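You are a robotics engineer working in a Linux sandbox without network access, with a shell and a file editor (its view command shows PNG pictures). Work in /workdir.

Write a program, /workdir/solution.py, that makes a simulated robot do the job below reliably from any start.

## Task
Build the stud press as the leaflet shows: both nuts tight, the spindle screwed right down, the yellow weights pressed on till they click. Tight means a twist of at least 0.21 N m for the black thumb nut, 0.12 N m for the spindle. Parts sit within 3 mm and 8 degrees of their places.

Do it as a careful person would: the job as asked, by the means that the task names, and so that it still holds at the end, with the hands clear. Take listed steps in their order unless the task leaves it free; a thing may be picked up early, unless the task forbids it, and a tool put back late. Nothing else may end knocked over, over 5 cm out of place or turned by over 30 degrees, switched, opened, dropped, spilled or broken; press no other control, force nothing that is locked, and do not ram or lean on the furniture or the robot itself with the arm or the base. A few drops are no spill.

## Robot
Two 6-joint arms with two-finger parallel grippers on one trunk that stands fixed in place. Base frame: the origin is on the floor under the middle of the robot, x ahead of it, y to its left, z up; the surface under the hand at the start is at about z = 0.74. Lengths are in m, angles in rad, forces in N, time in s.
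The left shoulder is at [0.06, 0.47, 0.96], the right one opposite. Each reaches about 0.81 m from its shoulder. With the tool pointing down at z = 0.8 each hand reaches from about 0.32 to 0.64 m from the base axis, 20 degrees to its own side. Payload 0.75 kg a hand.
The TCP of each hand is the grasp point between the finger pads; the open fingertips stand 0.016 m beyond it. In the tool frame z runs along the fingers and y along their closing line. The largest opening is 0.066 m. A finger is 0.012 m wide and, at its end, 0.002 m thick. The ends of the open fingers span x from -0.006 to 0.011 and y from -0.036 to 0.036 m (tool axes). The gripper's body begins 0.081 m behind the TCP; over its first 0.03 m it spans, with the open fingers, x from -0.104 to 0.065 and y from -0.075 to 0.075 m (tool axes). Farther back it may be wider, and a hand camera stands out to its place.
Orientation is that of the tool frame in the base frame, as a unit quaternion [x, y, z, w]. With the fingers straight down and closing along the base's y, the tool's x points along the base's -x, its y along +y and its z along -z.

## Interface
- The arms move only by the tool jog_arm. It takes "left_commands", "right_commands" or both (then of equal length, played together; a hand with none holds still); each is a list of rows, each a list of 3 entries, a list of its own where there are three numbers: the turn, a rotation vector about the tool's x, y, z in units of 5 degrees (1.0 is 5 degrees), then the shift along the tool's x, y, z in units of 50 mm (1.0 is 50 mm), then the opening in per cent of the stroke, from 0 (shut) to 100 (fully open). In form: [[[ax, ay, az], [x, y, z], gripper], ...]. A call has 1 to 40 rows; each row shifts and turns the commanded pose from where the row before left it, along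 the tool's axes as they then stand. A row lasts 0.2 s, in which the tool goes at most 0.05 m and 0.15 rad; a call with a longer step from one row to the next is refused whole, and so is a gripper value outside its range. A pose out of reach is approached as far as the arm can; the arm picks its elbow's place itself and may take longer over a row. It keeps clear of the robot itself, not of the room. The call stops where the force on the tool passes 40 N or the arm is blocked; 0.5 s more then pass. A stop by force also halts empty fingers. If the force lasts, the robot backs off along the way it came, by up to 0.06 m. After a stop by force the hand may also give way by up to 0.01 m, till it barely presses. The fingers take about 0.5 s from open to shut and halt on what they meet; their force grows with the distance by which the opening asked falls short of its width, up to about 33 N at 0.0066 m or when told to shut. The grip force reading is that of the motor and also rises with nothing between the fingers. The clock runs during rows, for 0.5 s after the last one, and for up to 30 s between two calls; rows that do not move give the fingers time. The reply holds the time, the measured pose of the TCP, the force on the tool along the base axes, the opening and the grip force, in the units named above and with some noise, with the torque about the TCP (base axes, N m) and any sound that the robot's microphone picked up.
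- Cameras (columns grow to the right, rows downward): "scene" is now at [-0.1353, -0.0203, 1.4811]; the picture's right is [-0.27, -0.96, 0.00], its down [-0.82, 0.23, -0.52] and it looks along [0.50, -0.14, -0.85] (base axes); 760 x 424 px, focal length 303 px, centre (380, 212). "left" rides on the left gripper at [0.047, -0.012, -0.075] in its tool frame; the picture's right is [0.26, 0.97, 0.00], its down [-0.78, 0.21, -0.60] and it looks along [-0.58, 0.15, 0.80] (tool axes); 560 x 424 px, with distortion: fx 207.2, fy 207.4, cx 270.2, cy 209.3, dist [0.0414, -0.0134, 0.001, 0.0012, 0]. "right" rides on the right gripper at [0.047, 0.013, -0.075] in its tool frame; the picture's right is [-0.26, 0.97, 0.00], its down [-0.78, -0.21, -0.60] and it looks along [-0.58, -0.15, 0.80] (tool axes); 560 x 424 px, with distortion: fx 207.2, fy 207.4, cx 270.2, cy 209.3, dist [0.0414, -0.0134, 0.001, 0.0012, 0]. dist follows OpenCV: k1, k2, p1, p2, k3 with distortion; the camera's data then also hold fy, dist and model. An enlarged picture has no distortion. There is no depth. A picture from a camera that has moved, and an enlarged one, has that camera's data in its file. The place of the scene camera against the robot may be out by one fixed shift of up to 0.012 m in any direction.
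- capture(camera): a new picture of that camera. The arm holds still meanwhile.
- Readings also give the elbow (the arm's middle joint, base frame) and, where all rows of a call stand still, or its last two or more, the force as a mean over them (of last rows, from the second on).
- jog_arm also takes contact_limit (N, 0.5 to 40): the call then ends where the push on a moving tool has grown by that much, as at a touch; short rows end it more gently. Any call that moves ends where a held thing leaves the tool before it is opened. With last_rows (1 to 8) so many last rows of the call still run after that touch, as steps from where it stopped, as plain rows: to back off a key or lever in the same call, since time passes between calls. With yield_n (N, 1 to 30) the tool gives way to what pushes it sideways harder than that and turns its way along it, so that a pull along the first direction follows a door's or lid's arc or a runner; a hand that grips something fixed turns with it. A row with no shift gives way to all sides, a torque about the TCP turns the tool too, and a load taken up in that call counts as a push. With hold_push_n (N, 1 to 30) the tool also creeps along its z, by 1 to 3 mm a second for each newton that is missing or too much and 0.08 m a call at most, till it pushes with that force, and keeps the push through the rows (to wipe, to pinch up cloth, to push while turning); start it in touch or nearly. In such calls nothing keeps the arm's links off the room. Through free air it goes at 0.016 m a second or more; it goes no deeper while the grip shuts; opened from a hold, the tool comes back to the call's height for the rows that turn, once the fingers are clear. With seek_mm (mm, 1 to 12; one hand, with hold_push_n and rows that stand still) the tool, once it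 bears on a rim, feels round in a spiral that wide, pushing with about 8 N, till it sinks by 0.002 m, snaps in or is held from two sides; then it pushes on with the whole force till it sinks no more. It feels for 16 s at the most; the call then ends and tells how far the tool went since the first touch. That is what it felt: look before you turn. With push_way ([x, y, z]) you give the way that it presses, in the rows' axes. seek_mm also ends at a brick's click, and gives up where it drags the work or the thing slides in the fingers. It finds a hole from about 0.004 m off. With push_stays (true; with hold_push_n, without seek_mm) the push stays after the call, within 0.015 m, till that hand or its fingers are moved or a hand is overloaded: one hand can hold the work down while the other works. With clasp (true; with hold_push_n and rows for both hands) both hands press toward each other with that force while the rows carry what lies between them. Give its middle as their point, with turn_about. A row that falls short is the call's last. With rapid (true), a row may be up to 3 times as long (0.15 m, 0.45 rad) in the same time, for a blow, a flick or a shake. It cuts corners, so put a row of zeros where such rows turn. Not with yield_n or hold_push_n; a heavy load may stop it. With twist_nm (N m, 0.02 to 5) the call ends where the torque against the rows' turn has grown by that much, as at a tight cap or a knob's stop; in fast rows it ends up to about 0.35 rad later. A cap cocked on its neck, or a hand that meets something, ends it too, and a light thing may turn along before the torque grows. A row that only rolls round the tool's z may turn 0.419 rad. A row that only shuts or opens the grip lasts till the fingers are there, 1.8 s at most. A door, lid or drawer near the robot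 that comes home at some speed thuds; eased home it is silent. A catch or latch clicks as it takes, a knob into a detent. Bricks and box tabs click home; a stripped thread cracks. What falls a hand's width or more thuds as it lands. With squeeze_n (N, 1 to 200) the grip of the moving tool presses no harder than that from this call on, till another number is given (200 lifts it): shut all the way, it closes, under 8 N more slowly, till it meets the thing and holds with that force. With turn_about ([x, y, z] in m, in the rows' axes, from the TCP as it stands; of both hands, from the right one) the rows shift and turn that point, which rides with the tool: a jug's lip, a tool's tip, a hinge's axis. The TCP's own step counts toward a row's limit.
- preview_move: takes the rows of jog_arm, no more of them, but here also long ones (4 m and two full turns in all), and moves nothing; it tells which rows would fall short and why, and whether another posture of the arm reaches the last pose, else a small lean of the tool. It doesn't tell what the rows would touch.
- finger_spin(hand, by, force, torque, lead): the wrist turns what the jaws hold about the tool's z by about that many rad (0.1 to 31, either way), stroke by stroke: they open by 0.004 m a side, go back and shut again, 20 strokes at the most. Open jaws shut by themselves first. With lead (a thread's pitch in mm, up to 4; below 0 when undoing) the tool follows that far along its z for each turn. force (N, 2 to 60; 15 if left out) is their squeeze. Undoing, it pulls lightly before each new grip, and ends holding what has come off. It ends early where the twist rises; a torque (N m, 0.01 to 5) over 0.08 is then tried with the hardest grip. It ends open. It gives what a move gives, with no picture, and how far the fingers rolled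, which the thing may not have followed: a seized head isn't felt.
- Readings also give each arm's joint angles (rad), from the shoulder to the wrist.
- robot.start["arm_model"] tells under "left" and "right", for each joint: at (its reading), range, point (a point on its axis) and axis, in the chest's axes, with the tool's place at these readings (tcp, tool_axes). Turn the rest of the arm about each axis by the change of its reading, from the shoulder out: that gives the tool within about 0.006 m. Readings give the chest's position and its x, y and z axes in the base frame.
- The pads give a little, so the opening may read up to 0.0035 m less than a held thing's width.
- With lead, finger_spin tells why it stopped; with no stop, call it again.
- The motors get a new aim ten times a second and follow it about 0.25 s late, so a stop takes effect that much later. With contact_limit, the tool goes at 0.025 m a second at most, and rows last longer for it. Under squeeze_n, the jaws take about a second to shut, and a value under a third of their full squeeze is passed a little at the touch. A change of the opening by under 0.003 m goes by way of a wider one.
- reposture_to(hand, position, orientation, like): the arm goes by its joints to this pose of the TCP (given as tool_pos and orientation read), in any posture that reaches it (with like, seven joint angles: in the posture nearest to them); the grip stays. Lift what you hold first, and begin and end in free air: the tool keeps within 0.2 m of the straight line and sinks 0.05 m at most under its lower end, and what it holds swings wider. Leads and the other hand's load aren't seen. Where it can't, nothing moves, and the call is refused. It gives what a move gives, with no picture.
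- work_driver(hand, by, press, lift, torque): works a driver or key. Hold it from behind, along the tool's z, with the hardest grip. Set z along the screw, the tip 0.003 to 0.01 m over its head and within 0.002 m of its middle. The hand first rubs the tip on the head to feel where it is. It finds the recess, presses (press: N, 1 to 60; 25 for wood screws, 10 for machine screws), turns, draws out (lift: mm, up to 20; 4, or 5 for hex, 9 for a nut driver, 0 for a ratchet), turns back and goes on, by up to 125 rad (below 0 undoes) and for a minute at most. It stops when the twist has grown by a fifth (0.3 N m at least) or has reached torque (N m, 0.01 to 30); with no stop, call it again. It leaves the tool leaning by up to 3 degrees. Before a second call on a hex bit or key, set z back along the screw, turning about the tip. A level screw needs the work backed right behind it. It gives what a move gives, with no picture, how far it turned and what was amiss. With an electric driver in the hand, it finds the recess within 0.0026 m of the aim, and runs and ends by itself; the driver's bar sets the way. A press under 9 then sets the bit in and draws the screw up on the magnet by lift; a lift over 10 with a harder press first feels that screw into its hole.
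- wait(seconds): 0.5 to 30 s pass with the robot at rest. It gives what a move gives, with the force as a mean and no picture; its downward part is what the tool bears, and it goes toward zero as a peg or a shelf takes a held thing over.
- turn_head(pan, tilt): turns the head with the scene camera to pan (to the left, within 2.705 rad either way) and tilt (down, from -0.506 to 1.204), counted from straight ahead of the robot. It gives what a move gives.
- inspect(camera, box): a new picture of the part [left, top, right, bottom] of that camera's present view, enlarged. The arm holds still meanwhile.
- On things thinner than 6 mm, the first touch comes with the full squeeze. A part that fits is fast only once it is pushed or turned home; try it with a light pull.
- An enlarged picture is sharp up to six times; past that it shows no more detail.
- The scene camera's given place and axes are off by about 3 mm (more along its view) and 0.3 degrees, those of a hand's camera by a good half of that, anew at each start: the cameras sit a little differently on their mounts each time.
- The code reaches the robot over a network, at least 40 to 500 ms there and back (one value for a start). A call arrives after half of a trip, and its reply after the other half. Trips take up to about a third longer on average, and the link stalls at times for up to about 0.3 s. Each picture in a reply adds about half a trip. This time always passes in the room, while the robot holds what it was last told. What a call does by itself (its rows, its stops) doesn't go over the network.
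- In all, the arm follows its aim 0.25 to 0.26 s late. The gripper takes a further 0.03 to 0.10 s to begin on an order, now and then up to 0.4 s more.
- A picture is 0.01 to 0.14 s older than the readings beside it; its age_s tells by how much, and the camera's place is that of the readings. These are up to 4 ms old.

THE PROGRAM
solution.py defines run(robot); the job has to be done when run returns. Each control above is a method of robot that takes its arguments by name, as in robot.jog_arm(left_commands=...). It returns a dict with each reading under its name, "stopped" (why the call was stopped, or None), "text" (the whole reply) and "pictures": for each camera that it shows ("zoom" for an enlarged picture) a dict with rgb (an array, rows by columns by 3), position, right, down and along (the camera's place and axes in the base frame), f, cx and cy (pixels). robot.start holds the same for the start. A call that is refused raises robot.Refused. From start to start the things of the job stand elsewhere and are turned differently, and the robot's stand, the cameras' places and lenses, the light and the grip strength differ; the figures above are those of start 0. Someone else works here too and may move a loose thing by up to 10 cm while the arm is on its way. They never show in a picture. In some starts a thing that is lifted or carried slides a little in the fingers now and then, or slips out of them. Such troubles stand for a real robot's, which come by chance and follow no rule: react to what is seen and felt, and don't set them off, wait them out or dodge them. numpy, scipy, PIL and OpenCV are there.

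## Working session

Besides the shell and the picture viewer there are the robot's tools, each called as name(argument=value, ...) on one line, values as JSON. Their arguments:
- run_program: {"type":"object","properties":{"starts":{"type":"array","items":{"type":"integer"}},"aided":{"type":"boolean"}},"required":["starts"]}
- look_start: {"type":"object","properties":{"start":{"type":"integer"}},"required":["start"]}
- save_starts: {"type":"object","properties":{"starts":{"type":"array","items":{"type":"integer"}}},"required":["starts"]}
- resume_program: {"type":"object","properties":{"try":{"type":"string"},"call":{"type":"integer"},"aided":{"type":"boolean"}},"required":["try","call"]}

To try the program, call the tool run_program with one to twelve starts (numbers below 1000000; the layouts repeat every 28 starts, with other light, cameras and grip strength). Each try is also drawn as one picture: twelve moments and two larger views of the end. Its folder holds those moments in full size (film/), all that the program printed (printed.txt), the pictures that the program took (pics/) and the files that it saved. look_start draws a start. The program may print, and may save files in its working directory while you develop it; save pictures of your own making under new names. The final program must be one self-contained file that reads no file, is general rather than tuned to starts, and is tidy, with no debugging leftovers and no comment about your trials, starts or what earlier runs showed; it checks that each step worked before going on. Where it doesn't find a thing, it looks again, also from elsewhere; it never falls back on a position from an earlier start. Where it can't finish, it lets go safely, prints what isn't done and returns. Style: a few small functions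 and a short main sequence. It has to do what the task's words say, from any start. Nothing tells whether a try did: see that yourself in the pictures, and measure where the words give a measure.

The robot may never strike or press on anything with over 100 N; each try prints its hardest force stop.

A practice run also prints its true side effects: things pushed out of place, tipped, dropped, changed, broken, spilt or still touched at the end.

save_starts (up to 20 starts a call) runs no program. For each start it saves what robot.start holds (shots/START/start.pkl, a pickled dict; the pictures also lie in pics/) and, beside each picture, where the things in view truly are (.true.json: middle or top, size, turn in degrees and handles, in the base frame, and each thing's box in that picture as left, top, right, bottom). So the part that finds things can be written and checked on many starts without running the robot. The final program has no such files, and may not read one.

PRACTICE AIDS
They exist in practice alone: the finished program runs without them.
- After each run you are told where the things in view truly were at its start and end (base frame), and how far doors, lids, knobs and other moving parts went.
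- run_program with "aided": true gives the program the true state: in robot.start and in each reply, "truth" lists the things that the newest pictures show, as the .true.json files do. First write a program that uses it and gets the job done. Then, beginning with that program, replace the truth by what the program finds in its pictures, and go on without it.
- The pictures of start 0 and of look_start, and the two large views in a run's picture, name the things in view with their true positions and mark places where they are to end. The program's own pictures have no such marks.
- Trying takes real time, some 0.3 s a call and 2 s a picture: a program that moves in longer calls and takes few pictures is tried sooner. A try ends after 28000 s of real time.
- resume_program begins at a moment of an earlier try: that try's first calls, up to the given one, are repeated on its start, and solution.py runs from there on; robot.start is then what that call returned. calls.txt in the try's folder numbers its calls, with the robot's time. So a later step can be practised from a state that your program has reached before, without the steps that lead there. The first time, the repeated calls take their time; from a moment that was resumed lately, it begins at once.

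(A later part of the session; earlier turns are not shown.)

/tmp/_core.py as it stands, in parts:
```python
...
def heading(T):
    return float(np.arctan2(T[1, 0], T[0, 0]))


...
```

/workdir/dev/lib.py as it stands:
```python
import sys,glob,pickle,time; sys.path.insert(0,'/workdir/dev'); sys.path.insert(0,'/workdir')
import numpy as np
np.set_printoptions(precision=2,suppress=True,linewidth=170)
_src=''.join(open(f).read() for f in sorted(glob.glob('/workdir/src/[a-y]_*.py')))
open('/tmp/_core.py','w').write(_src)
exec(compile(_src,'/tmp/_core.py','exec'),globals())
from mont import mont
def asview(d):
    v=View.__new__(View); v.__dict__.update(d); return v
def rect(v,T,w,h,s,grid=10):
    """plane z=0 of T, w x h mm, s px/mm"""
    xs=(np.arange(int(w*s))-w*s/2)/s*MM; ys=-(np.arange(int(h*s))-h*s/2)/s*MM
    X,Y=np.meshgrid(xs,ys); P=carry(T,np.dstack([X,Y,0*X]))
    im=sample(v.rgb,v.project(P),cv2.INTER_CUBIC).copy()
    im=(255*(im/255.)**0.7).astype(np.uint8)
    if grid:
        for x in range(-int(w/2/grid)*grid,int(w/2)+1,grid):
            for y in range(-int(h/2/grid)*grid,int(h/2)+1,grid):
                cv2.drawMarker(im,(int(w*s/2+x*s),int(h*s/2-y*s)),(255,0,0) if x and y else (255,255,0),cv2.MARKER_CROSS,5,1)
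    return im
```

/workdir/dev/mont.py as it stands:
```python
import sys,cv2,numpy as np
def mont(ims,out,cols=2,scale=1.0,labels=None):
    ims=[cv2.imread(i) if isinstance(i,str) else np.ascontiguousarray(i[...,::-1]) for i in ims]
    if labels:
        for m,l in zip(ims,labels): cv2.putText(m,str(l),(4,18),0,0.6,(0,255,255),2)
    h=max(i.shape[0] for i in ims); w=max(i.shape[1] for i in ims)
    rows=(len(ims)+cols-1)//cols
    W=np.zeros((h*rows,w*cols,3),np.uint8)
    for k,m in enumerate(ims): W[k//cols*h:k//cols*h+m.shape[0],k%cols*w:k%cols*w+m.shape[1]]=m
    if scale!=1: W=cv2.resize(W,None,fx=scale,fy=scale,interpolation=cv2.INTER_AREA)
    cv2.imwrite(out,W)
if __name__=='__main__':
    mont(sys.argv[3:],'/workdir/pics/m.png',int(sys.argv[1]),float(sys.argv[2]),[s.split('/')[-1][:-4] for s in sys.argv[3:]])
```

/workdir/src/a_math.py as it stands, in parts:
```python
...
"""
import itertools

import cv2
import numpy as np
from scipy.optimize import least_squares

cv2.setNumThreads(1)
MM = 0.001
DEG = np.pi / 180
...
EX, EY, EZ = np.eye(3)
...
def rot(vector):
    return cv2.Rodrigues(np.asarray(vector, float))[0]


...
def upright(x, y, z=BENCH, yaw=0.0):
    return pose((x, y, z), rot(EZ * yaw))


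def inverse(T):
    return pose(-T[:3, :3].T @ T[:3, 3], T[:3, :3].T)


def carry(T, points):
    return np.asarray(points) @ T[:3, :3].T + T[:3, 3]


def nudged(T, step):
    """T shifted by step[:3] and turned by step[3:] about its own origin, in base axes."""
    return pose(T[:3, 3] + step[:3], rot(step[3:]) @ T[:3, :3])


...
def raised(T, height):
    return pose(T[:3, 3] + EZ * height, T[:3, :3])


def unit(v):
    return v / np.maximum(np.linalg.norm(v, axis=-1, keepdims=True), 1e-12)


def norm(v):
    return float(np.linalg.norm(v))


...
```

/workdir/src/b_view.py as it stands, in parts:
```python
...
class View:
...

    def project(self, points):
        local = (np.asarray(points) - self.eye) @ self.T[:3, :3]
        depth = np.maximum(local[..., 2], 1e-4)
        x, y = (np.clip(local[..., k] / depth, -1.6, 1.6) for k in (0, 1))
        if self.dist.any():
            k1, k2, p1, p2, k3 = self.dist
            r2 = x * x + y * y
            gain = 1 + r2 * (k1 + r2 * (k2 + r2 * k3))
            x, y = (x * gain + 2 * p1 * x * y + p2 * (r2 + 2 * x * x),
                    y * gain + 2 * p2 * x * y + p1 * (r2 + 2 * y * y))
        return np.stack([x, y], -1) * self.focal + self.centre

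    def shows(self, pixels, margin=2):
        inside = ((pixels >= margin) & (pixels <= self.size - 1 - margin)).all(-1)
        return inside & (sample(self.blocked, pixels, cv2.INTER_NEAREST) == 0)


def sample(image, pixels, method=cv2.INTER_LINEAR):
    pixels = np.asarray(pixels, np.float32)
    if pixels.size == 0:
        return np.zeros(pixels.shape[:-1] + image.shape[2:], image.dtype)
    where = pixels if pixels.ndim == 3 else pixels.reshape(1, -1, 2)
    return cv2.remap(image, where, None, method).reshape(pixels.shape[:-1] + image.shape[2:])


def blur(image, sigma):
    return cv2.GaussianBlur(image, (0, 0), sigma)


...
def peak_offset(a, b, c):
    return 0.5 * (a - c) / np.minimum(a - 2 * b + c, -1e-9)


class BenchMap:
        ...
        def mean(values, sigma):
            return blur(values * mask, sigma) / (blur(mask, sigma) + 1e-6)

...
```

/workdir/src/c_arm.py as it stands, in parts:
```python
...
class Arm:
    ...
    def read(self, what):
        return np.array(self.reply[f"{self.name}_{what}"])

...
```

run_program(starts=[13], aided=true)

```text
start 13: the program ran to its end; ended at 118 s after 97 calls; force stops 0; side effects: none; picture: runs/010_start13/film.png
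truly, at the start (base frame, m): press bed middle [0.397, 0.015, 0.817], turned 113.0 degrees; black anvil die middle [0.487, 0.193, 0.783], turned -90.0 degrees; white fence bar middle [0.273, 0.095, 0.748], turned 98.0 degrees; ram plate middle [0.312, 0.439, 0.746], turned -6.0 degrees; steel punch die middle [0.43, 0.234, 0.751], turned -88.0 degrees; blue cross bar middle [0.35, 0.286, 0.748], turned -89.0 degrees; red rubber spring middle [0.401, -0.257, 0.762], turned -158.0 degrees; brass guide bush middle [0.321, -0.296, 0.748], turned -115.0 degrees; thick washer middle [0.251, -0.238, 0.755], turned -77.0 degrees; red rubber spring middle [0.425, -0.197, 0.762], turned 113.0 degrees; brass guide bush middle [0.515, -0.233, 0.748], turned 81.0 degrees; thick washer middle [0.305, -0.225, 0.755], turned -77.0 degrees; black thumb nut middle [0.323, -0.12, 0.747], turned -137.0 degrees; black thumb nut middle [0.444, -0.13, 0.747], turned 48.0 degrees; spindle middle [0.487, 0.333, 0.787], turned 0.0 degrees; yellow fly weight middle [0.463, -0.319, 0.753], turned -62.0 degrees
truly, at the end (base frame, m): press bed middle [0.397, 0.015, 0.817], turned 113.0 degrees; black anvil die middle [0.487, 0.193, 0.783], turned -90.0 degrees; white fence bar middle [0.273, 0.095, 0.748], turned 98.0 degrees; ram plate middle [0.312, 0.439, 0.746], turned -6.0 degrees; steel punch die middle [0.43, 0.234, 0.751], turned -88.0 degrees; blue cross bar middle [0.35, 0.286, 0.748], turned -89.0 degrees; red rubber spring middle [0.401, -0.257, 0.762], turned -158.0 degrees; brass guide bush middle [0.321, -0.296, 0.748], turned -115.0 degrees; thick washer middle [0.251, -0.238, 0.755], turned -77.0 degrees; red rubber spring middle [0.425, -0.197, 0.762], turned 113.0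 degrees; brass guide bush middle [0.515, -0.233, 0.748], turned 81.0 degrees; thick washer middle [0.305, -0.225, 0.755], turned -77.0 degrees; black thumb nut middle [0.323, -0.12, 0.747], turned -137.0 degrees; black thumb nut middle [0.444, -0.13, 0.747], turned 48.0 degrees; spindle middle [0.487, 0.333, 0.787], turned 0.0 degrees; yellow fly weight middle [0.463, -0.319, 0.753], turned -62.0 degrees
```

```bash
cd /workdir && cat runs/010_start13/out.txt
```

```text
[   0.3    3.7   -5.0   -1.2  -12.3    0.1] [   0.1    0.2   -0.1    0.0   -0.2    0.0] [   0.8    0.4   -0.1   -1.4    0.2    0.4] [   0.1   -0.3    0.9    0.0   -0.9    0.0]
[  11.9    0.6   22.8  -23.8   -2.0    5.3] [   0.1    0.0    0.4   -0.5    0.6    0.1] [   0.1   -0.2    0.1    0.0    0.2    0.1] [   0.1   -1.0    1.3    0.0   -0.9    0.1]
[   0.2    7.4  -53.7  -16.0   41.4    2.7] [   0.5    0.8   -4.0   -1.0    3.5    2.2] [  -0.0    0.3   -0.8   -0.0    0.2   -0.0] [   0.1    0.1   -0.2    0.0   -0.1    0.0]
[  -0.5  -18.7   59.3    3.2  -57.5   -8.2] [  -0.1   -0.6    0.3   -0.0    0.1   -0.1] [  -0.0   -0.3    0.1   -0.2    0.2    1.2] [  -0.1   -0.3    0.1   -0.0    0.2   -0.0]
[  -0.2   -6.1    2.0  -14.2    6.0    1.6] [   0.1   -0.5    0.5    0.0   -0.1    0.1] [   0.1   -0.4    0.4    0.1    0.4    0.1] [   0.1   -0.1    0.2    0.0    0.1    0.1]
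[   1.0   -1.2   -7.1    0.5    8.8   -5.8] [  -0.2   -0.0   -0.9    0.4    0.4   -0.1] [  -0.0   -0.1   -0.5   -0.0   -0.1   -0.0] [  -0.3    0.3   -1.2    0.5    0.2   -0.2]
[  -1.2  -10.2   34.5    6.1  -60.8  -36.1] [  -1.1   -1.3    1.8    0.9   -2.3   -1.7] [  -0.2   -0.4    0.3    0.2   -0.1    0.7] [  -0.1   -0.3    0.1   -0.0    0.2   -0.0]
[  -1.1    0.4    3.4   13.1   18.8  -41.5] [  -0.4   -0.4    0.3    0.8    0.9   -1.1] [  -0.3   -0.7    0.9    0.5   -0.5   -0.2] [  -0.1   -0.1    0.2   -0.0    0.1   -0.0]
0 [ 833.8  495.4 1187.1  -23.3 1447.3  747.3] [ 396.5  106.1  962.4]
0 [ 833.3  494.7 1181.8  -22.9 1449.3  747.0] [ 397.2  105.6  964.4]
0 [ 833.5  494.2 1187.2  -23.2 1447.4  745.1] [ 396.6  106.2  963.0]
0 [ 833.1  492.2 1186.0  -23.1 1447.1  745.8] [ 396.9  106.1  964.3]
0 [ 832.8  491.5 1183.0  -23.2 1449.3  745.7] [ 397.2  106.0  965.6]
0 [ 832.4  490.9 1187.0  -22.7 1447.5  745.5] [ 396.9  106.5  964.7]
0 [ 832.6  490.8 1185.1  -23.2 1447.1  745.6] [ 397.3  106.1  965.3]
0 [ 832.2  490.1 1185.5  -22.8 1447.2  745.4] [ 397.3  106.3  965.5]
2 [ 831.9  489.9 1183.6  -22.9 1447.1  745.3] [ 397.7  106.1  966.2]
2 [ 832.2  489.9 1187.0  -23.6 1444.8  744.6] [ 397.5  106.3  965.2]
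2 [ 831.4  488.7 1189.3  -22.6 1443.8  745.1] [ 397.4  106.7  965.1]
2 [ 831.6  489.0 1190.0  -22.5 1444.5  745.2] [ 397.1  106.8  964.7]
2 [ 831.2  489.0 1183.1  -23.0 1446.8  745.8] [ 398.1  106.2  966.8]
2 [ 831.3  488.3 1186.8  -22.7 1446.3  745.0] [ 397.5  106.7  966.0]
2 [ 830.7  487.8 1188.5  -22.9 1445.5  744.8] [ 397.6  107.1  965.8]
2 [ 830.8  487.6 1184.4  -22.6 1448.7  745.6] [ 397.7  106.8  967.1]
slow [ 830.9  486.3 1185.9  -22.7 1445.7  744.3] [ 397.9  106.6  967.3]
slow [ 830.4  486.3 1187.9  -22.8 1445.9  744.1] [ 397.7  107.1  966.7]
slow [ 830.7  486.5 1184.2  -22.7 1447.6  744.2] [ 398.0  106.6  967.7]
slow [ 830.5  486.6 1187.0  -22.8 1445.5  744.1] [ 397.9  106.9  966.8]
slow [ 830.1  486.2 1184.7  -22.3 1447.2  743.9] [ 398.1  106.8  967.7]
slow [ 829.8  485.3 1187.1  -22.6 1446.1  743.8] [ 398.0  107.2  967.4]
slow [ 829.6  486.0 1185.0  -22.7 1446.3  743.7] [ 398.4  106.9  967.7]
slow [ 829.4  485.4 1185.3  -22.1 1444.9  743.6] [ 398.5  106.8  967.9]
step [ 829.7  484.9 1190.9  -22.0 1440.4  743.8] [ 398.1  107.0  966.5]
step [ 830.0  485.4 1192.7  -21.9 1436.7  743.9] [ 398.2  106.6  965.7]
step [ 829.5  485.1 1198.7  -22.7 1429.2  743.8] [ 398.6  106.8  964.1]
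step [ 829.6  486.1 1204.7  -22.6 1422.4  743.9] [ 398.5  106.8  961.8]
step [ 829.3  486.3 1210.5  -22.7 1415.7  743.9] [ 398.6  106.9  960.0]
step [ 829.4  486.4 1212.6  -22.7 1412.0  743.9] [ 398.7  106.7  959.3]
step [ 829.7  486.7 1217.2  -22.6 1406.7  744.1] [ 398.6  106.6  957.8]
step [ 829.5  487.9 1222.1  -22.6 1400.8  744.1] [ 398.6  106.7  955.8]
step [ 829.2  488.1 1229.8  -22.7 1393.3  744.0] [ 398.5  107.1  953.4]
step [ 829.3  487.5 1235.8  -22.7 1387.0  744.1] [ 398.3  107.2  951.9]
step [ 829.4  492.2 1236.1  -22.9 1383.2  743.3] [ 398.8  106.7  949.5]
step [ 829.4  492.7 1243.5  -22.9 1375.7  743.4] [ 398.5  107.0  947.1]
```

```bash
cd /workdir
mv src/c_arm.py src/e_arm.py; mv src/d_calib.py src/f_calib.py
cat > src/c_shape.py <<'E'

# ---------------------------------------------------------------- shapes, and fitting them to pictures

def ring(radius, count):
    angles = np.arange(count) * 2 * np.pi / count
    return radius * np.column_stack([np.cos(angles), np.sin(angles), np.zeros(count)])


def spaced(a, b, step):
    count = int(norm(b - a) / step) + 1
    return a + (b - a) * (np.arange(count)[:, None] + 0.5) / count


class Solid:
    """A convex body, given by its corners (in mm)."""

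    def __init__(self, corners):
        self.corners = np.asarray(corners, float) * MM
        hull = ConvexHull(self.corners)
        self.planes = np.unique(hull.equations.round(7), axis=0)
        self.ridges = [self.corners[np.delete(hull.simplices[k], j)] for k, j in np.argwhere(hull.neighbors >= 0)
                       if hull.neighbors[k, j] > k
                       and hull.equations[k, :3] @ hull.equations[hull.neighbors[k, j], :3] < 0.99]
        self.edge_points = [spaced(a, b, 2 * MM) for a, b in self.ridges]

    def outline(self, eye):
        return [(points, np.tile(unit(b - a), (len(points), 1)))
                for points, (a, b) in zip(self.edge_points, self.ridges)]

    def distance(self, points):
        return (points @ self.planes[:, :3].T + self.planes[:, 3]).max(-1)

    def hides(self, points, eye):
        at_points = points @ self.planes[:, :3].T + self.planes[:, 3] + 0.15 * MM
        at_eye = self.planes[:, :3] @ eye + self.planes[:, 3] + 0.15 * MM
        crossing = at_points / (at_points - at_eye + 1e-12)
        enter = np.where(at_points > at_eye, crossing, 0).max(-1).clip(0)
        leave = np.where(at_points < at_eye, crossing, 1).min(-1).clip(None, 1)
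        return enter < leave


def brick(length, width, low, high, x=0, y=0):
    return Solid([(x + a * length / 2, y + b * width / 2, z) for a in (-1, 1) for b in (-1, 1) for z in (low, high)])


def circle(centre, radius):
    points = ring(radius, max(16, int(2 * np.pi * radius / (1.5 * MM))))
    return centre + points, unit(np.cross(EZ, points))


class Round(Solid):
    """An upright cylinder whose top edge may be bevelled."""

    def __init__(self, diameter, low, high, x=0, y=0, bevel=0.0, sunk=False):
        super().__init__(np.vstack([ring(diameter / 2, 12) + (x, y, z) for z in (low, high - bevel)]
                                   + [ring(diameter / 2 - bevel, 12) + (x, y, high)]))
        self.radius, self.ends = diameter / 2 * MM, np.array([(x, y, low), (x, y, high - bevel)]) * MM
        self.circles = [circle(self.ends[1] + EZ * bevel * MM, self.radius - bevel * MM)]
        self.circles += [] if sunk else [circle(self.ends[0], self.radius)]

    def outline(self, eye):
        toward = (eye - self.ends[0]) * (1, 1, 0)
        if norm(toward) < 1.5 * self.radius:
            return self.circles
        angle, line = np.arccos(self.radius / norm(toward)), spaced(*self.ends, 1.5 * MM)
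        return self.circles + [(line + rot(EZ * a) @ unit(toward) * self.radius, np.tile(EZ, (len(line), 1)))
                               for a in (angle, -angle)]


class Ball(Solid):
    def __init__(self, diameter, height):
        self.radius, self.centre = diameter / 2 * MM, EZ * height * MM
        levels = np.linspace(-height, diameter / 2 - 0.5, 6)
        super().__init__(np.vstack([ring(np.sqrt(diameter ** 2 / 4 - z * z), 10) + EZ * (height + z) for z in levels]))

    def outline(self, eye):
        toward, sine = unit(eye - self.centre), self.radius / norm(eye - self.centre)
        across = unit(np.cross(toward, (0.6, 0.8, 0.001)))
        axes = np.array([across, np.cross(toward, across), toward])
        points, tangents = circle(EZ * self.radius * sine, self.radius * np.sqrt(1 - sine * sine))
        points = self.centre + points @ axes
        return [(points[points[:, 2] > 0], (tangents @ axes)[points[:, 2] > 0])]


class Shape:
    """A rigid thing: convex solids, and rims (diameter, height, x, y in mm) of holes in their top faces."""

    def __init__(self, *solids, rims=()):
        self.solids = solids
        self.rims = [circle(np.array([x, y, z]) * MM, d / 2 * MM) for d, z, x, y in rims]
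        self.corners = np.vstack([solid.corners for solid in solids])
        self.middle = (self.corners.min(0) + self.corners.max(0)) / 2
        self.radius = np.linalg.norm(self.corners - self.middle, axis=1).max()

    def hides(self, T, points, eye):
        points, eye = carry(inverse(T), points), carry(inverse(T), eye)
        hidden = np.zeros(len(points), bool)
        near = np.linalg.norm(np.cross(unit(points - eye), self.middle - eye), axis=1) < self.radius
        if near.any():
            hidden[near] = np.any([solid.hides(points[near], eye) for solid in self.solids], 0)
        return hidden

    def outline(self, T, view, others=()):
        """The points of the edges that the view shows, and their directions, in base axes."""
        eye = carry(inverse(T), view.eye)
        edges = self.rims + [edge for solid in self.solids for edge in solid.outline(eye)]
        points, tangents = carry(T, np.vstack([e[0] for e in edges])), np.vstack([e[1] for e in edges]) @ T[:3, :3].T
        keep = view.shows(view.project(points), 3) & (np.linalg.norm(np.cross(tangents, unit(points - view.eye)), axis=1) > 0.2)
        for shape, place in [(self, T), *others]:
            keep[keep] = ~shape.hides(place, points[keep], view.eye)
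        return points[keep], tangents[keep]


class Edges:
    """How sharply a view changes across the outline of a shape, at steps along each normal."""
    STEP = 0.5

    def __init__(self, shape, T, view, others, reach):
        points, tangents = shape.outline(T, view, others)
        pixels = view.project(points)
        along = unit(view.project(points + tangents * 1e-4) - pixels)
        normals = along[:, ::-1] * (1, -1)
        slopes = np.column_stack([((view.project(points + axis * 1e-4) - pixels) * normals).sum(1) / 1e-4
                                  for axis in np.eye(3)])
        self.slopes = np.hstack([slopes, np.cross(points - T[:3, 3], slopes)])
        self.scale = np.linalg.norm(slopes, axis=1)
        half = int((reach * np.median(self.scale) if len(points) else 0) / self.STEP) + 8
        self.offsets = np.arange(-half, half + 1) * self.STEP
        spots = pixels[:, None] + normals[:, None] * self.offsets[:, None]
        change = sum(sample(view.tone, spots + (along * side + normals * 0.7)[:, None])
                     - sample(view.tone, spots + (along * side - normals * 0.7)[:, None]) for side in (-1, 0, 1))
        self.change = np.linalg.norm(change, axis=-1) / 3 * view.shows(spots)
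        self.strength = self.change / (self.change + 0.15)

    def scores(self, steps):
        index = np.rint((steps @ self.slopes.T - self.offsets[0]) / self.STEP).astype(int)
        wide = cv2.dilate(self.strength, np.ones((1, 3), np.uint8))
        return wide[np.arange(len(wide)), index.clip(0, len(self.offsets) - 1)].sum(1)

    def nearest(self, step, spread):
        """For each point the offset of the best edge near where step puts it, and that edge's strength."""
        a, b, c = self.change[:, :-2], self.change[:, 1:-1], self.change[:, 2:]
        peaks = self.offsets[1:-1] + peak_offset(a, b, c).clip(-0.5, 0.5) * self.STEP
        width = np.hypot(spread * self.scale, 0.5)[:, None]
        merit = (self.strength[:, 1:-1] * ((b >= a) & (b > c))
                 * np.exp(-0.5 * ((peaks - (self.slopes @ step)[:, None]) / width) ** 2))
        best = np.arange(len(merit)), merit.argmax(1)
        return peaks[best], merit[best]


def spreads(xy, z=0.0, tilt=0.0, yaw=0.0):
    """How far a pose may be off, in mm and degrees."""
    return np.diag([xy * MM, xy * MM, z * MM, tilt * DEG, tilt * DEG, yaw * DEG])


def fit(shape, T, views, spread, others=(), rounds=3):
    """The pose near T (within the columns of spread) whose edges the views show best, and how well (0 to 1)."""
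    spread = spread[:, abs(spread).sum(0) > 0]
    amounts, start, quality = np.zeros(spread.shape[1]), T, 0.0
    for turn in range(rounds):
        size = 0.3 ** turn
        reach = size * (abs(spread[:3]).max() + abs(spread[3:]).max() * shape.radius) * 1.5
        edges = [e for e in (Edges(shape, T, view, others, reach) for view in views) if len(e.slopes) > 3]
        if not edges:
            return T, 0.0
        slopes, step = np.vstack([e.slopes for e in edges]) @ spread, np.zeros(len(amounts))
        if turn < 2:
            trials = np.vstack([step, size * (2 * qmc.Halton(len(step), scramble=False).random(900) - 1)])
            step = trials[sum(e.scores(trials @ spread.T) for e in edges).argmax()]
        for width in np.array([1, 0.6, 0.35, 0.25, 0.25]) * max(reach / 8, 0.7 * MM):
            offsets, weights = np.hstack([e.nearest(spread @ step, width) for e in edges])
            pull = slopes.T * weights ** 2 / 4
            step = np.linalg.solve(pull @ slopes + np.eye(len(step)), pull @ offsets - amounts)
        amounts, quality = amounts + step, float(weights.mean())
        T = nudged(start, spread @ amounts)
    return T, quality

E
python3 - <<'E'
import re
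s=open('/workdir/src/a_math.py').read()
s=s.replace("from scipy.optimize import least_squares\n","from scipy.optimize import least_squares\nfrom scipy.spatial import ConvexHull\nfrom scipy.stats import qmc\n").replace("import itertools\n","import itertools\nfrom functools import cached_property\n")
open('/workdir/src/a_math.py','w').write(s)
s=open('/workdir/src/b_view.py').read()
s=s.replace('''    def project(self, points):''','''    @cached_property
    def tone(self):
        return np.log(blur(self.rgb.astype(np.float32), 0.6) + 20)

    def project(self, points):''')
open('/workdir/src/b_view.py','w').write(s)
E
cat >> dev/lib.py <<'E'
def draw(v,items,others=(),zoom=2,crop=None,pad=25):
    """items: (shape,T)"""
    im=cv2.resize((255*(v.rgb/255.)**0.75).astype(np.uint8),None,fx=zoom,fy=zoom,interpolation=cv2.INTER_CUBIC); P=[]
    for s,T in items:
        p=(v.project(s.outline(T,v,others)[0])+.5)*zoom-.5; P.append(p)
        for x,y in p: cv2.circle(im,(int(x*16),int(y*16)),12,(255,0,255),-1,cv2.LINE_AA,4)
    P=np.vstack(P)
    if crop and len(P):
        c=(P.min(0)+P.max(0))/2; h=max(((P.max(0)-P.min(0))/2+pad)/np.array(crop))*np.array(crop)
        k=crop[0]/(2*h[0]); im=cv2.warpAffine(im,np.array([[k,0,crop[0]/2-k*c[0]],[0,k,crop[1]/2-k*c[1]]]),crop,flags=cv2.INTER_AREA)
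    return im
E
cat > /tmp/m2.py <<'E'
from lib import *
V,Tr=pickle.load(open('runs/009_start13/views.pkl','rb')); V=[asview(v) for n,v in V]
t=Tr['press bed'][0]; T=upright(.391,.018,.74,113*DEG)
ims=[rect(V[i],raised(T,.018),200,130,4) for i in (9,10,43,44,7,6)]
mont(ims,'pics/m.png',2)
E
./py /tmp/m2.py
```

```text
(no output)
```

View /workdir/pics/m.png

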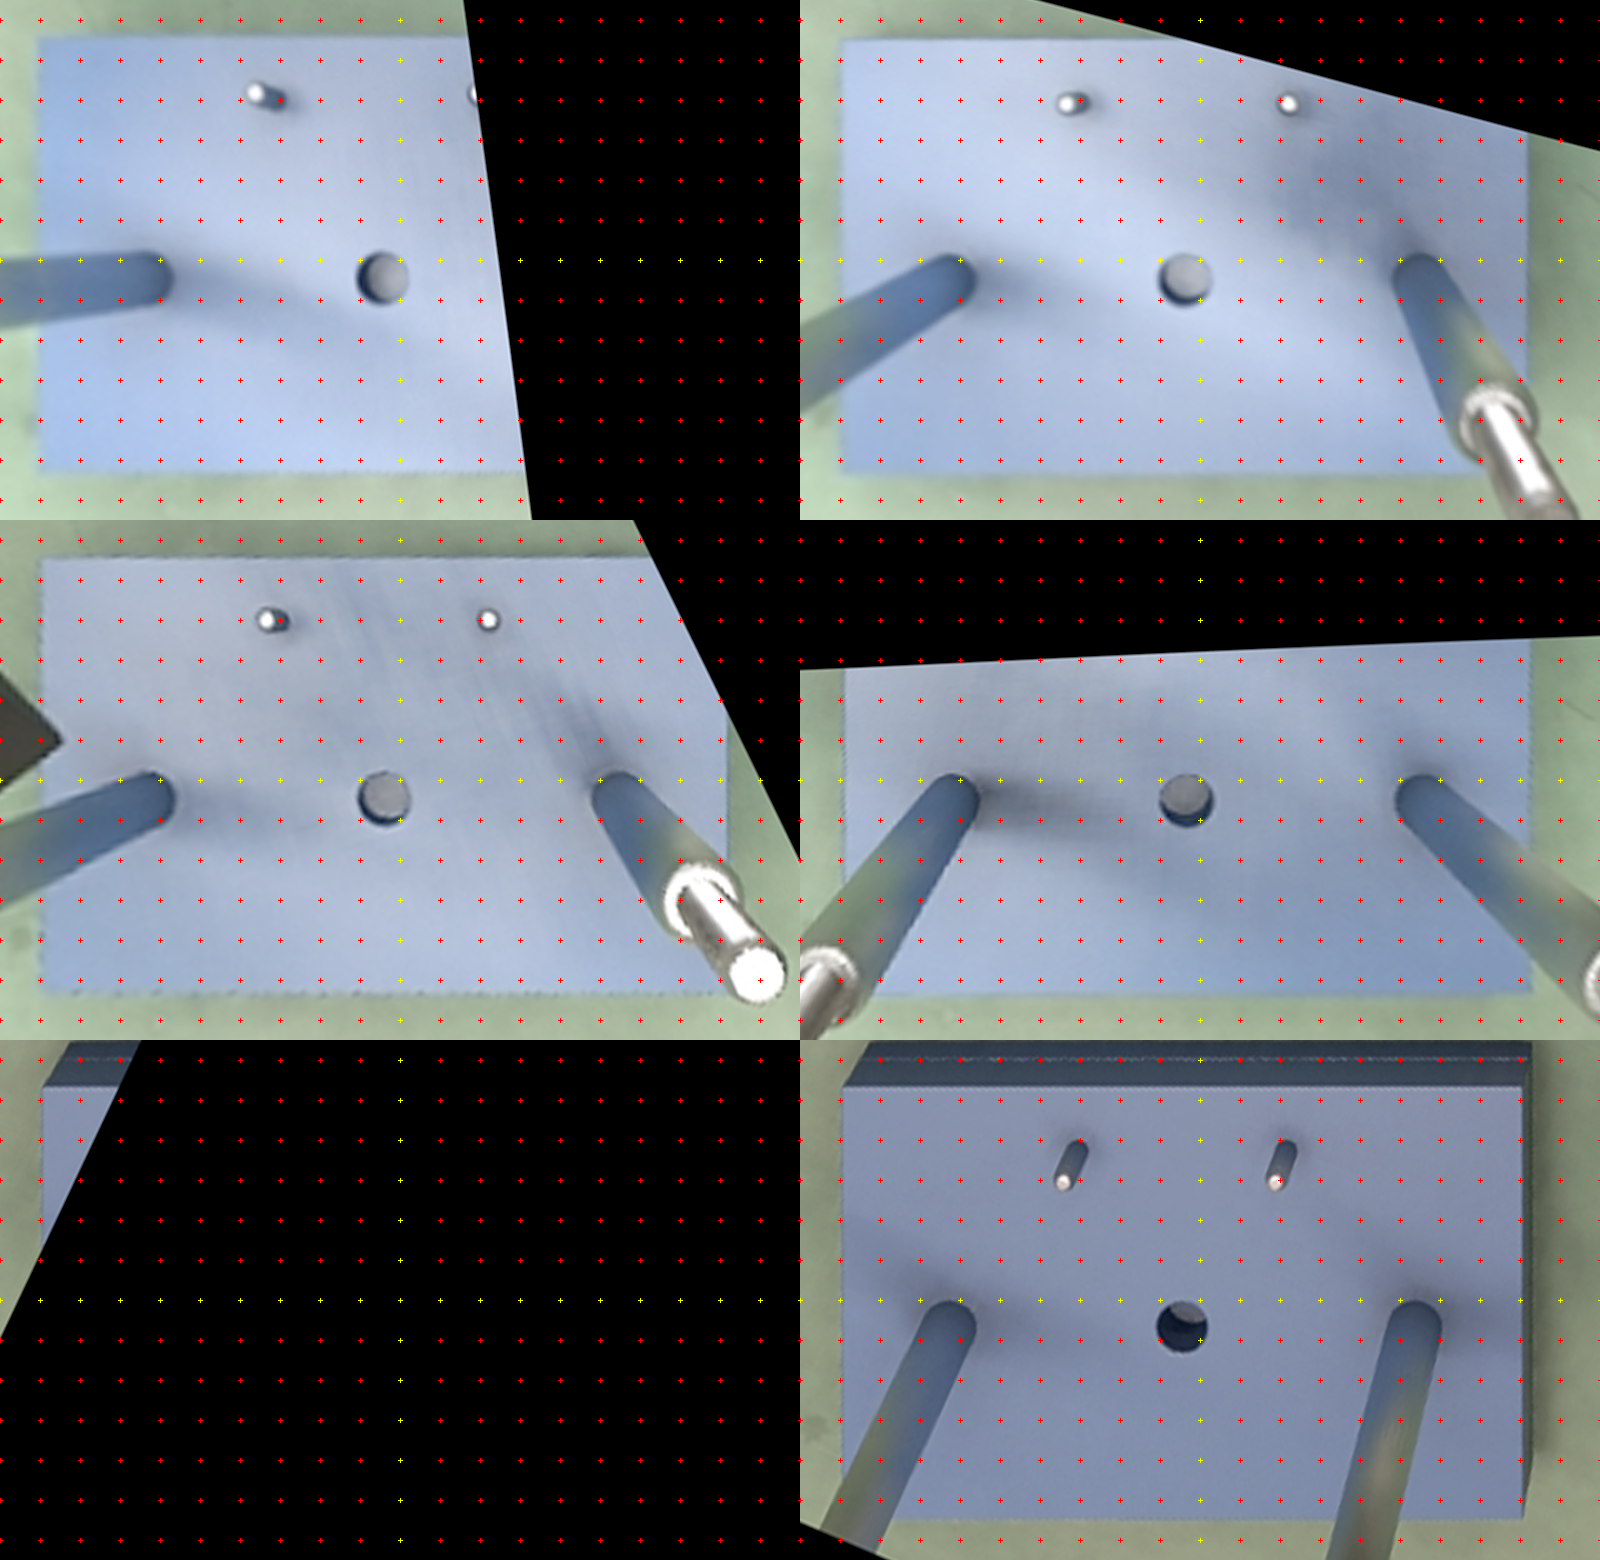

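```bash
cd /workdir && cat > dev/dims.py <<'E'
from lib import *
def score(shape,T,views,others=()):
    tot=n=0
    for v in views:
        e=Edges(shape,T,v,others,0)
        if len(e.slopes):
            h=len(e.offsets)//2; tot+=(e.change[:,h]/(e.change[:,h]+.4)).sum(); n+=len(e.slopes)
    return tot/max(n,1)
def measure(build,p,T,views,spread,free=None,rng=(2,1,.4),others=()):
    p=dict(p)
    for r in rng:
        T,q=fit(build(**p),T,views,spread,others)
        for k in free or p:
            c=p[k]+np.linspace(-r,r,9); c=c[c>=0]; s=[score(build(**{**p,k:x}),T,views,others) for x in c]; p[k]=float(c[np.argmax(s)])
        spread=spread*.4
    T,q=fit(build(**p),T,views,spread,others)
    print({k:round(x,2) for k,x in p.items()},(T[:3,3]*1e3).round(1),round(heading(T)/DEG,1),round(q,2)); return build(**p),T
E
cat > /tmp/m3.py <<'E'
from dims import *
V,Tr=pickle.load(open('runs/009_start13/views.pkl','rb')); V=[asview(v) for n,v in V]
for v in V[9:]:
    if v.focal[0]<300: v.blocked=cv2.dilate(cv2.morphologyEx((v.rgb.max(-1)<50).astype(np.uint8),cv2.MORPH_OPEN,np.ones((7,7),np.uint8)),np.ones((7,7),np.uint8))
def bed(L,W,H,S,D,Z1,d,Z2,px,py,pd,pz,hd,b):
    return Shape(brick(L,W,0,H),*[r for s in(-1,1) for r in (Round(D,H,Z1,s*S),Round(d,Z1,Z2,s*S,bevel=b,sunk=True),Round(pd,H,pz,s*px,py,bevel=1.5))],rims=[(hd,H,0,0)])
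T=nudged(upright(.391,.018,.74,113*DEG),np.r_[.005,-.002,0,0,0,0])
vs=[V[i] for i in (9,10,43,44,6,7,1,2)]
s,T=measure(bed,dict(L=170,W=108,H=20,S=58,D=13,Z1=120,d=8,Z2=154,px=26,py=44,pd=6,pz=32,hd=13,b=.8),T,vs,spreads(6,0,0,2),rng=(3,1.5,.5))
mont([draw(v,[(s,T)],crop=(800,600)) for v in [V[i] for i in (10,43,44,6)]],'pics/m.png',2)
E
time ./py /tmp/m3.py
```

```text
{'L': 169.25, 'W': 109.5, 'H': 21.38, 'S': 58.0, 'D': 13.62, 'Z1': 121.88, 'd': 7.75, 'Z2': 153.38, 'px': 26.0, 'py': 43.88, 'pd': 5.88, 'pz': 33.5, 'hd': 13.38, 'b': 0.93} [396.4  16.3 740. ] 113.1 0.51
real	0m21.805s
user	0m22.677s
sys	0m0.208s
```

View /workdir/pics/m.png

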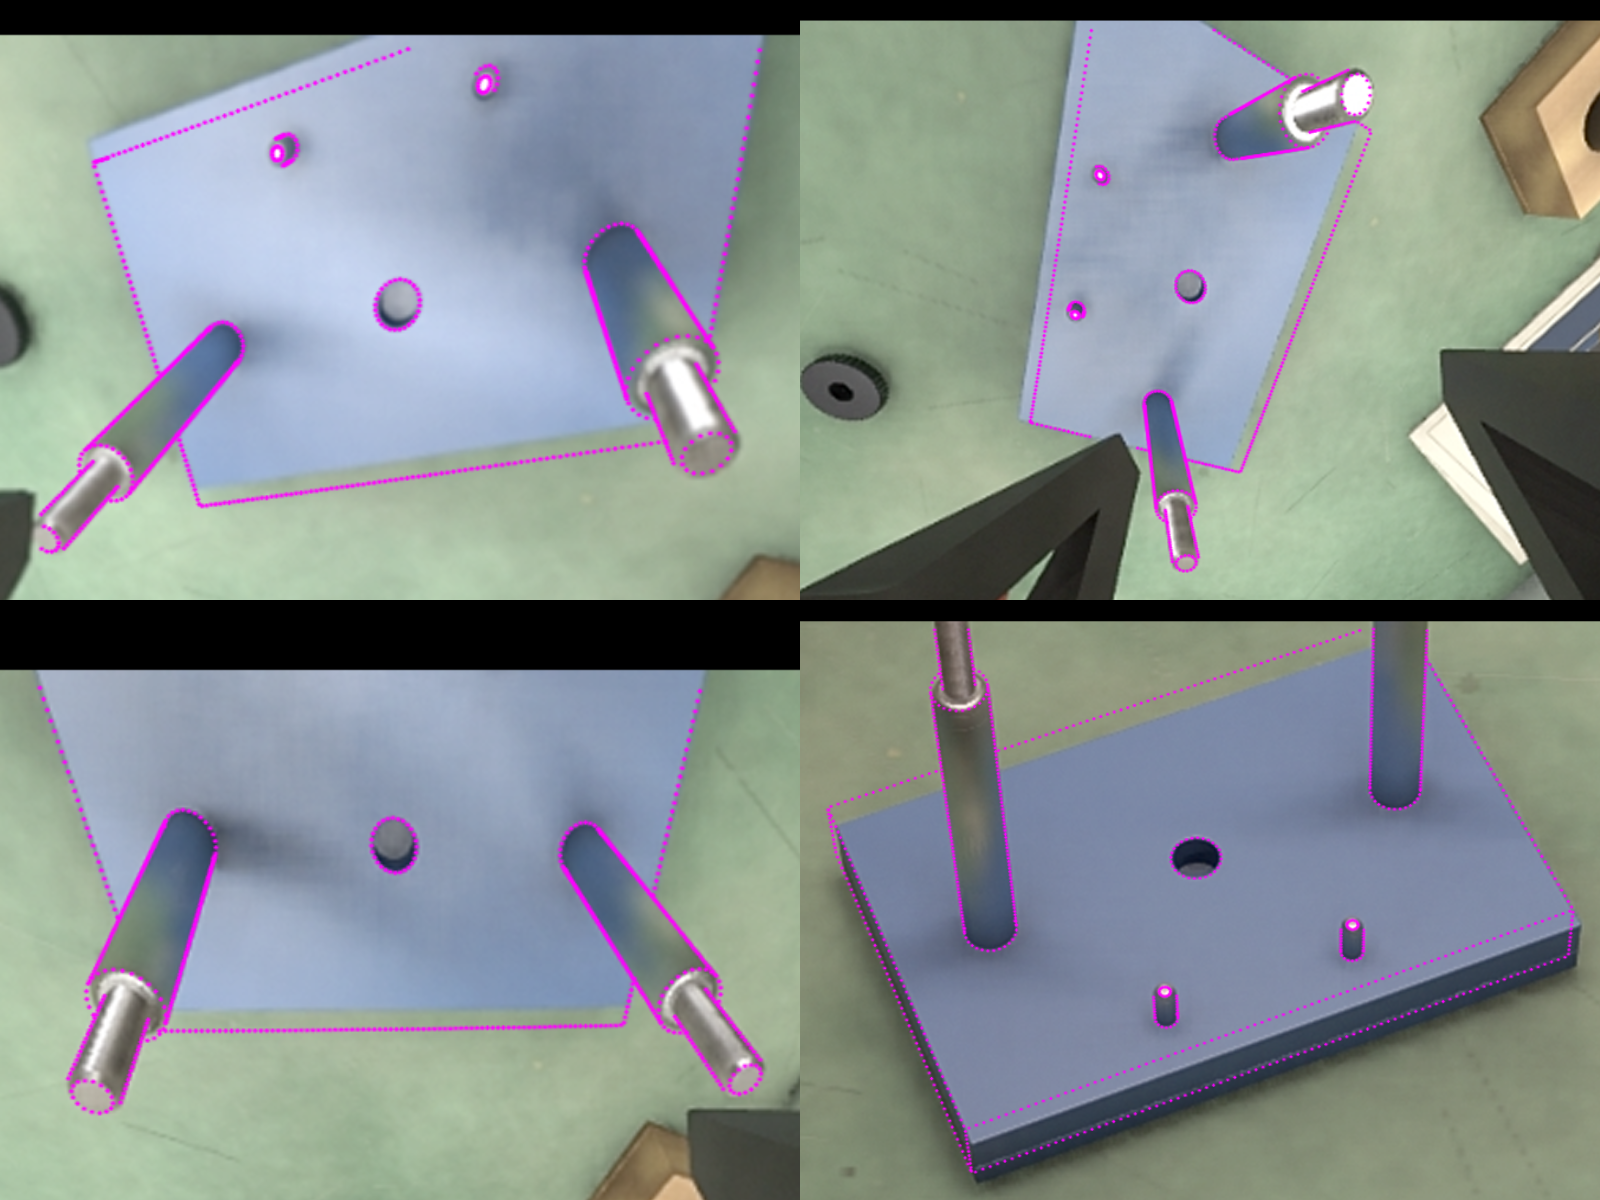

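```bash
cd /workdir && cat > /tmp/m3.py <<'E'
from dims import *
V,Tr=pickle.load(open('runs/009_start13/views.pkl','rb')); V=[asview(v) for n,v in V]
for v in V[9:]:
    if v.focal[0]<300: v.blocked=cv2.dilate(cv2.morphologyEx((v.rgb.max(-1)<50).astype(np.uint8),cv2.MORPH_OPEN,np.ones((7,7),np.uint8)),np.ones((7,7),np.uint8))
def bed(L,W,H,S,D,Z1,d,Z2,px,py,pd,pz,hd,b,oy,b1):
    return Shape(brick(L,W,0,H,0,oy),*[r for s in(-1,1) for r in (Round(D,H,Z1,s*S,bevel=b1),Round(d,Z1,Z2,s*S,bevel=b,sunk=True),Round(pd,H,pz,s*px,py,bevel=1.5))],rims=[(hd,H,0,0)])
ims=[]
def go(build,p,T,idx,sp,show,**k):
    s,T=measure(build,p,T,[V[i] for i in idx],sp,**k); ims.extend(draw(V[i],[(s,T)],crop=(400,300)) for i in show)
def at(n,k=0,z=.74): t=Tr[n][k]; return upright(t['centre'][0]-.006,t['centre'][1]-.001,z,t['yaw']*DEG)
go(bed,dict(L=170,W=108,H=21.5,S=58,D=13.6,Z1=122,d=8,Z2=154,px=26,py=44,pd=6,pz=33.5,hd=13.4,b=.8,oy=6,b1=1),upright(.3964,.0163,.74,113.1*DEG),(9,10,43,44,6,7,1,2),spreads(2,0,0,1),(43,6),rng=(1.5,.5))
go(lambda D,H,f,d,h,b:Shape(Round(D,0,f,bevel=.5),Round(d,f,H,bevel=b),rims=[(h,H,0,0)]),dict(D=27,H=17,f=3,d=19.5,h=14.8,b=1.5),at('brass guide bush'),(54,56,7,8),spreads(4),(54,56),rng=(1.5,.5))
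go(lambda D,H,h,b:Shape(Round(D,0,H,bevel=b),rims=[(h,H,0,0)]),dict(D=26,H=45,h=15.3,b=1),at('red rubber spring'),(46,48,7,8),spreads(4),(46,48),rng=(1.5,.5))
go(lambda D,H,h,b:Shape(Round(D,0,H,bevel=b),rims=[(h,H,0,0)]),dict(D=27.5,H=14,h=8.5,b=.8),at('black thumb nut'),(70,72,6,7),spreads(4),(70,72),rng=(1.5,.5))
go(lambda D,H:Shape(Ball(D,H)),dict(D=30,H=11),at('yellow fly weight'),(78,80,7,3,2),spreads(4),(78,80),rng=(1.5,.5))
go(lambda L,W,H,S,h,R,r,Z:Shape(brick(L,W,0,H),Round(R,H,Z),rims=[(h,H,S,0),(h,H,-S,0),(r,Z,0,0)]),dict(L=152,W=32,H=14.5,S=58,h=9.3,R=22,r=12.6,Z=16),at('blue cross bar'),(35,36,37,38,5),spreads(5,0,0,2),(36,38),rng=(1.5,.5))
go(lambda L,W,H,S,h,r:Shape(brick(L,W,0,H),rims=[(h,H,S,0),(h,H,-S,0),(r,H,0,0)]),dict(L=152,W=38,H=12,S=58,h=21.6,r=13.4),at('ram plate',2),(27,28,29,30),spreads(5,0,0,2),(28,30),rng=(1.5,.5))
go(lambda L,W,H,S,h:Shape(brick(L,W,0,H),rims=[(h,H,S,0),(h,H,-S,0)]),dict(L=84,W=18,H=16,S=26,h=7.8),at('white fence bar'),(16,18,6),spreads(5,0,0,2),(16,18),rng=(1.5,.5))
mont(ims,'pics/m.png',4)
E
time ./py /tmp/m3.py
```

```text
{'L': 169.12, 'W': 107.5, 'H': 21.38, 'S': 58.0, 'D': 13.6, 'Z1': 120.88, 'd': 7.75, 'Z2': 153.5, 'px': 25.88, 'py': 43.88, 'pd': 5.75, 'pz': 33.5, 'hd': 13.03, 'b': 0.93, 'oy': 5.88, 'b1': 1.0} [396.4  16.3 740. ] 113.1 0.6
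{'D': 26.62, 'H': 16.88, 'f': 5.0, 'd': 19.88, 'h': 14.8, 'b': 2.5} [ 313.6 -296.6  740. ] -115.0 0.71
{'D': 25.88, 'H': 45.12, 'h': 15.18, 'b': 1.0} [ 393.1 -257.9  740. ] -158.0 0.55
{'D': 27.62, 'H': 14.62, 'h': 8.62, 'b': 0.68} [ 316.2 -120.5  740. ] -137.0 0.5
{'D': 29.62, 'H': 11.75} [ 455.6 -319.1  740. ] -62.0 0.55Traceback (most recent call last):
  File "/tmp/m3.py", line 16, in <module>
    go(lambda L,W,H,S,h,R,r,Z:Shape(brick(L,W,0,H),Round(R,H,Z),rims=[(h,H,S,0),(h,H,-S,0),(r,Z,0,0)]),dict(L=152,W=32,H=14.5,S=58,h=9.3,R=22,r=12.6,Z=16),at('blue cross bar'),(35,36,37,38,5),spreads(5,0,0,2),(36,38),rng=(1.5,.5))
    ~~^^^^^^^^^^^^^^^^^^^^^^^^^^^^^^^^^^^^^^^^^^^^^^^^^^^^^^^^^^^^^^^^^^^^^^^^^^^^^^^^^^^^^^^^^^^^^^^^^^^^^^^^^^^^^^^^^^^^^^^^^^^^^^^^^^^^^^^^^^^^^^^^^^^^^^^^^^^^^^^^^^^^^^^^^^^^^^^^^^^^^^^^^^^^^^^^^^^^^^^^^^^^^^^^^^^^^^^^^^^^^^^^
  File "/tmp/m3.py", line 9, in go
    s,T=measure(build,p,T,[V[i] for i in idx],sp,**k); ims.extend(draw(V[i],[(s,T)],crop=(400,300)) for i in show)
        ~~~~~~~^^^^^^^^^^^^^^^^^^^^^^^^^^^^^^^^^^^^^^
  File "/workdir/dev/dims.py", line 14, in measure
    c=p[k]+np.linspace(-r,r,9); c=c[c>=0]; s=[score(build(**{**p,k:x}),T,views,others) for x in c]; p[k]=float(c[np.argmax(s)])
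                                                    ~~~~~^^^^^^^^^^^^^
  File "/tmp/m3.py", line 16, in <lambda>
    go(lambda L,W,H,S,h,R,r,Z:Shape(brick(L,W,0,H),Round(R,H,Z),rims=[(h,H,S,0),(h,H,-S,0),(r,Z,0,0)]),dict(L=152,W=32,H=14.5,S=58,h=9.3,R=22,r=12.6,Z=16),at('blue cross bar'),(35,36,37,38,5),spreads(5,0,0,2),(36,38),rng=(1.5,.5))
                                                   ~~~~~^^^^^^^
  File "/tmp/_core.py", line 315, in __init__
    super().__init__(np.vstack([ring(diameter / 2, 12) + (x, y, z) for z in (low, high - bevel)]
    ~~~~~~~~~~~~~~~~^^^^^^^^^^^^^^^^^^^^^^^^^^^^^^^^^^^^^^^^^^^^^^^^^^^^^^^^^^^^^^^^^^^^^^^^^^^^
                               + [ring(diameter / 2 - bevel, 12) + (x, y, high)]))
                               ^^^^^^^^^^^^^^^^^^^^^^^^^^^^^^^^^^^^^^^^^^^^^^^^^^^
  File "/tmp/_core.py", line 279, in __init__
    hull = ConvexHull(self.corners)
  File "scipy/spatial/_qhull.pyx", line 2492, in scipy.spatial._qhull.ConvexHull.__init__
  File "scipy/spatial/_qhull.pyx", line 356, in scipy.spatial._qhull._Qhull.__init__
scipy.spatial._qhull.QhullError: QH6154 Qhull precision error: Initial simplex is flat (facet 1 is coplanar with the interior point)

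While executing:  | qhull i Qt
Options selected for Qhull 2020.2.r 2020/08/31:
  run-id 252469216  incidence  Qtriangulate  _pre-merge  _zero-centrum
  _max-width 0.022  Error-roundoff 2.2e-17  _one-merge 1.6e-16
  _near-inside 7.8e-16  Visible-distance 4.4e-17  U-max-coplanar 4.4e-17
  Width-outside 8.9e-17  _wide-facet 2.7e-16  _maxoutside 1.8e-16

The input to qhull appears to be less than 3 dimensional, or a
computation has overflowed.

Qhull could not construct a clearly convex simplex from points:
- p3(v4): 6.7e-19 0.011 0.016
- p9(v3): -2e-18 -0.011 0.016
- p0(v2): 0.011     0 0.016
- p6(v1): -0.011 1.3e-18 0.016

The center point is coplanar with a facet, or a vertex is coplanar
with a neighboring facet.  The maximum round off error for
computing distances is 2.2e-17.  The center point, facets and distances
to the center point are as follows:

center point -4.337e-19 3.368e-19    0.016

facet p9 p0 p6 distance=    0
facet p3 p0 p6 distance=    0
facet p3 p9 p6 distance=    0
facet p3 p9 p0 distance=    0

These points either have a maximum or minimum x-coordinate, or
they maximize the determinant for k coordinates.  Trial points
are first selected from points that maximize a coordinate.

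The min and max coordinates for each dimension are:
  0:    -0.011     0.011  difference= 0.022
  1:    -0.011     0.011  difference= 0.022
  2:     0.016     0.016  difference=    0

If the input should be full dimensional, you have several options that
may determine an initial simplex:
  - use 'QJ'  to joggle the input and make it full dimensional
  - use 'QbB' to scale the points to the unit cube
  - use 'QR0' to randomly rotate the input for different maximum points
  - use 'Qs'  to search all points for the initial simplex
  - use 'En'  to specify a maximum roundoff error less than 2.2e-17.
  - trace execution with 'T3' to see the determinant for each point.

If the input is lower dimensional:
  - use 'QJ' to joggle the input and make it full dimensional
  - use 'Qbk:0Bk:0' to delete coordinate k from the input.  You should
    pick the coordinate with the least range.  The hull will have the
    correct topology.
  - determine the flat containing the points, rotate the points
    into a coordinate plane, and delete the other coordinates.
  - add one or more points to make the input full dimensional.


real	0m18.317s
user	0m19.959s
sys	0m0.240s
```

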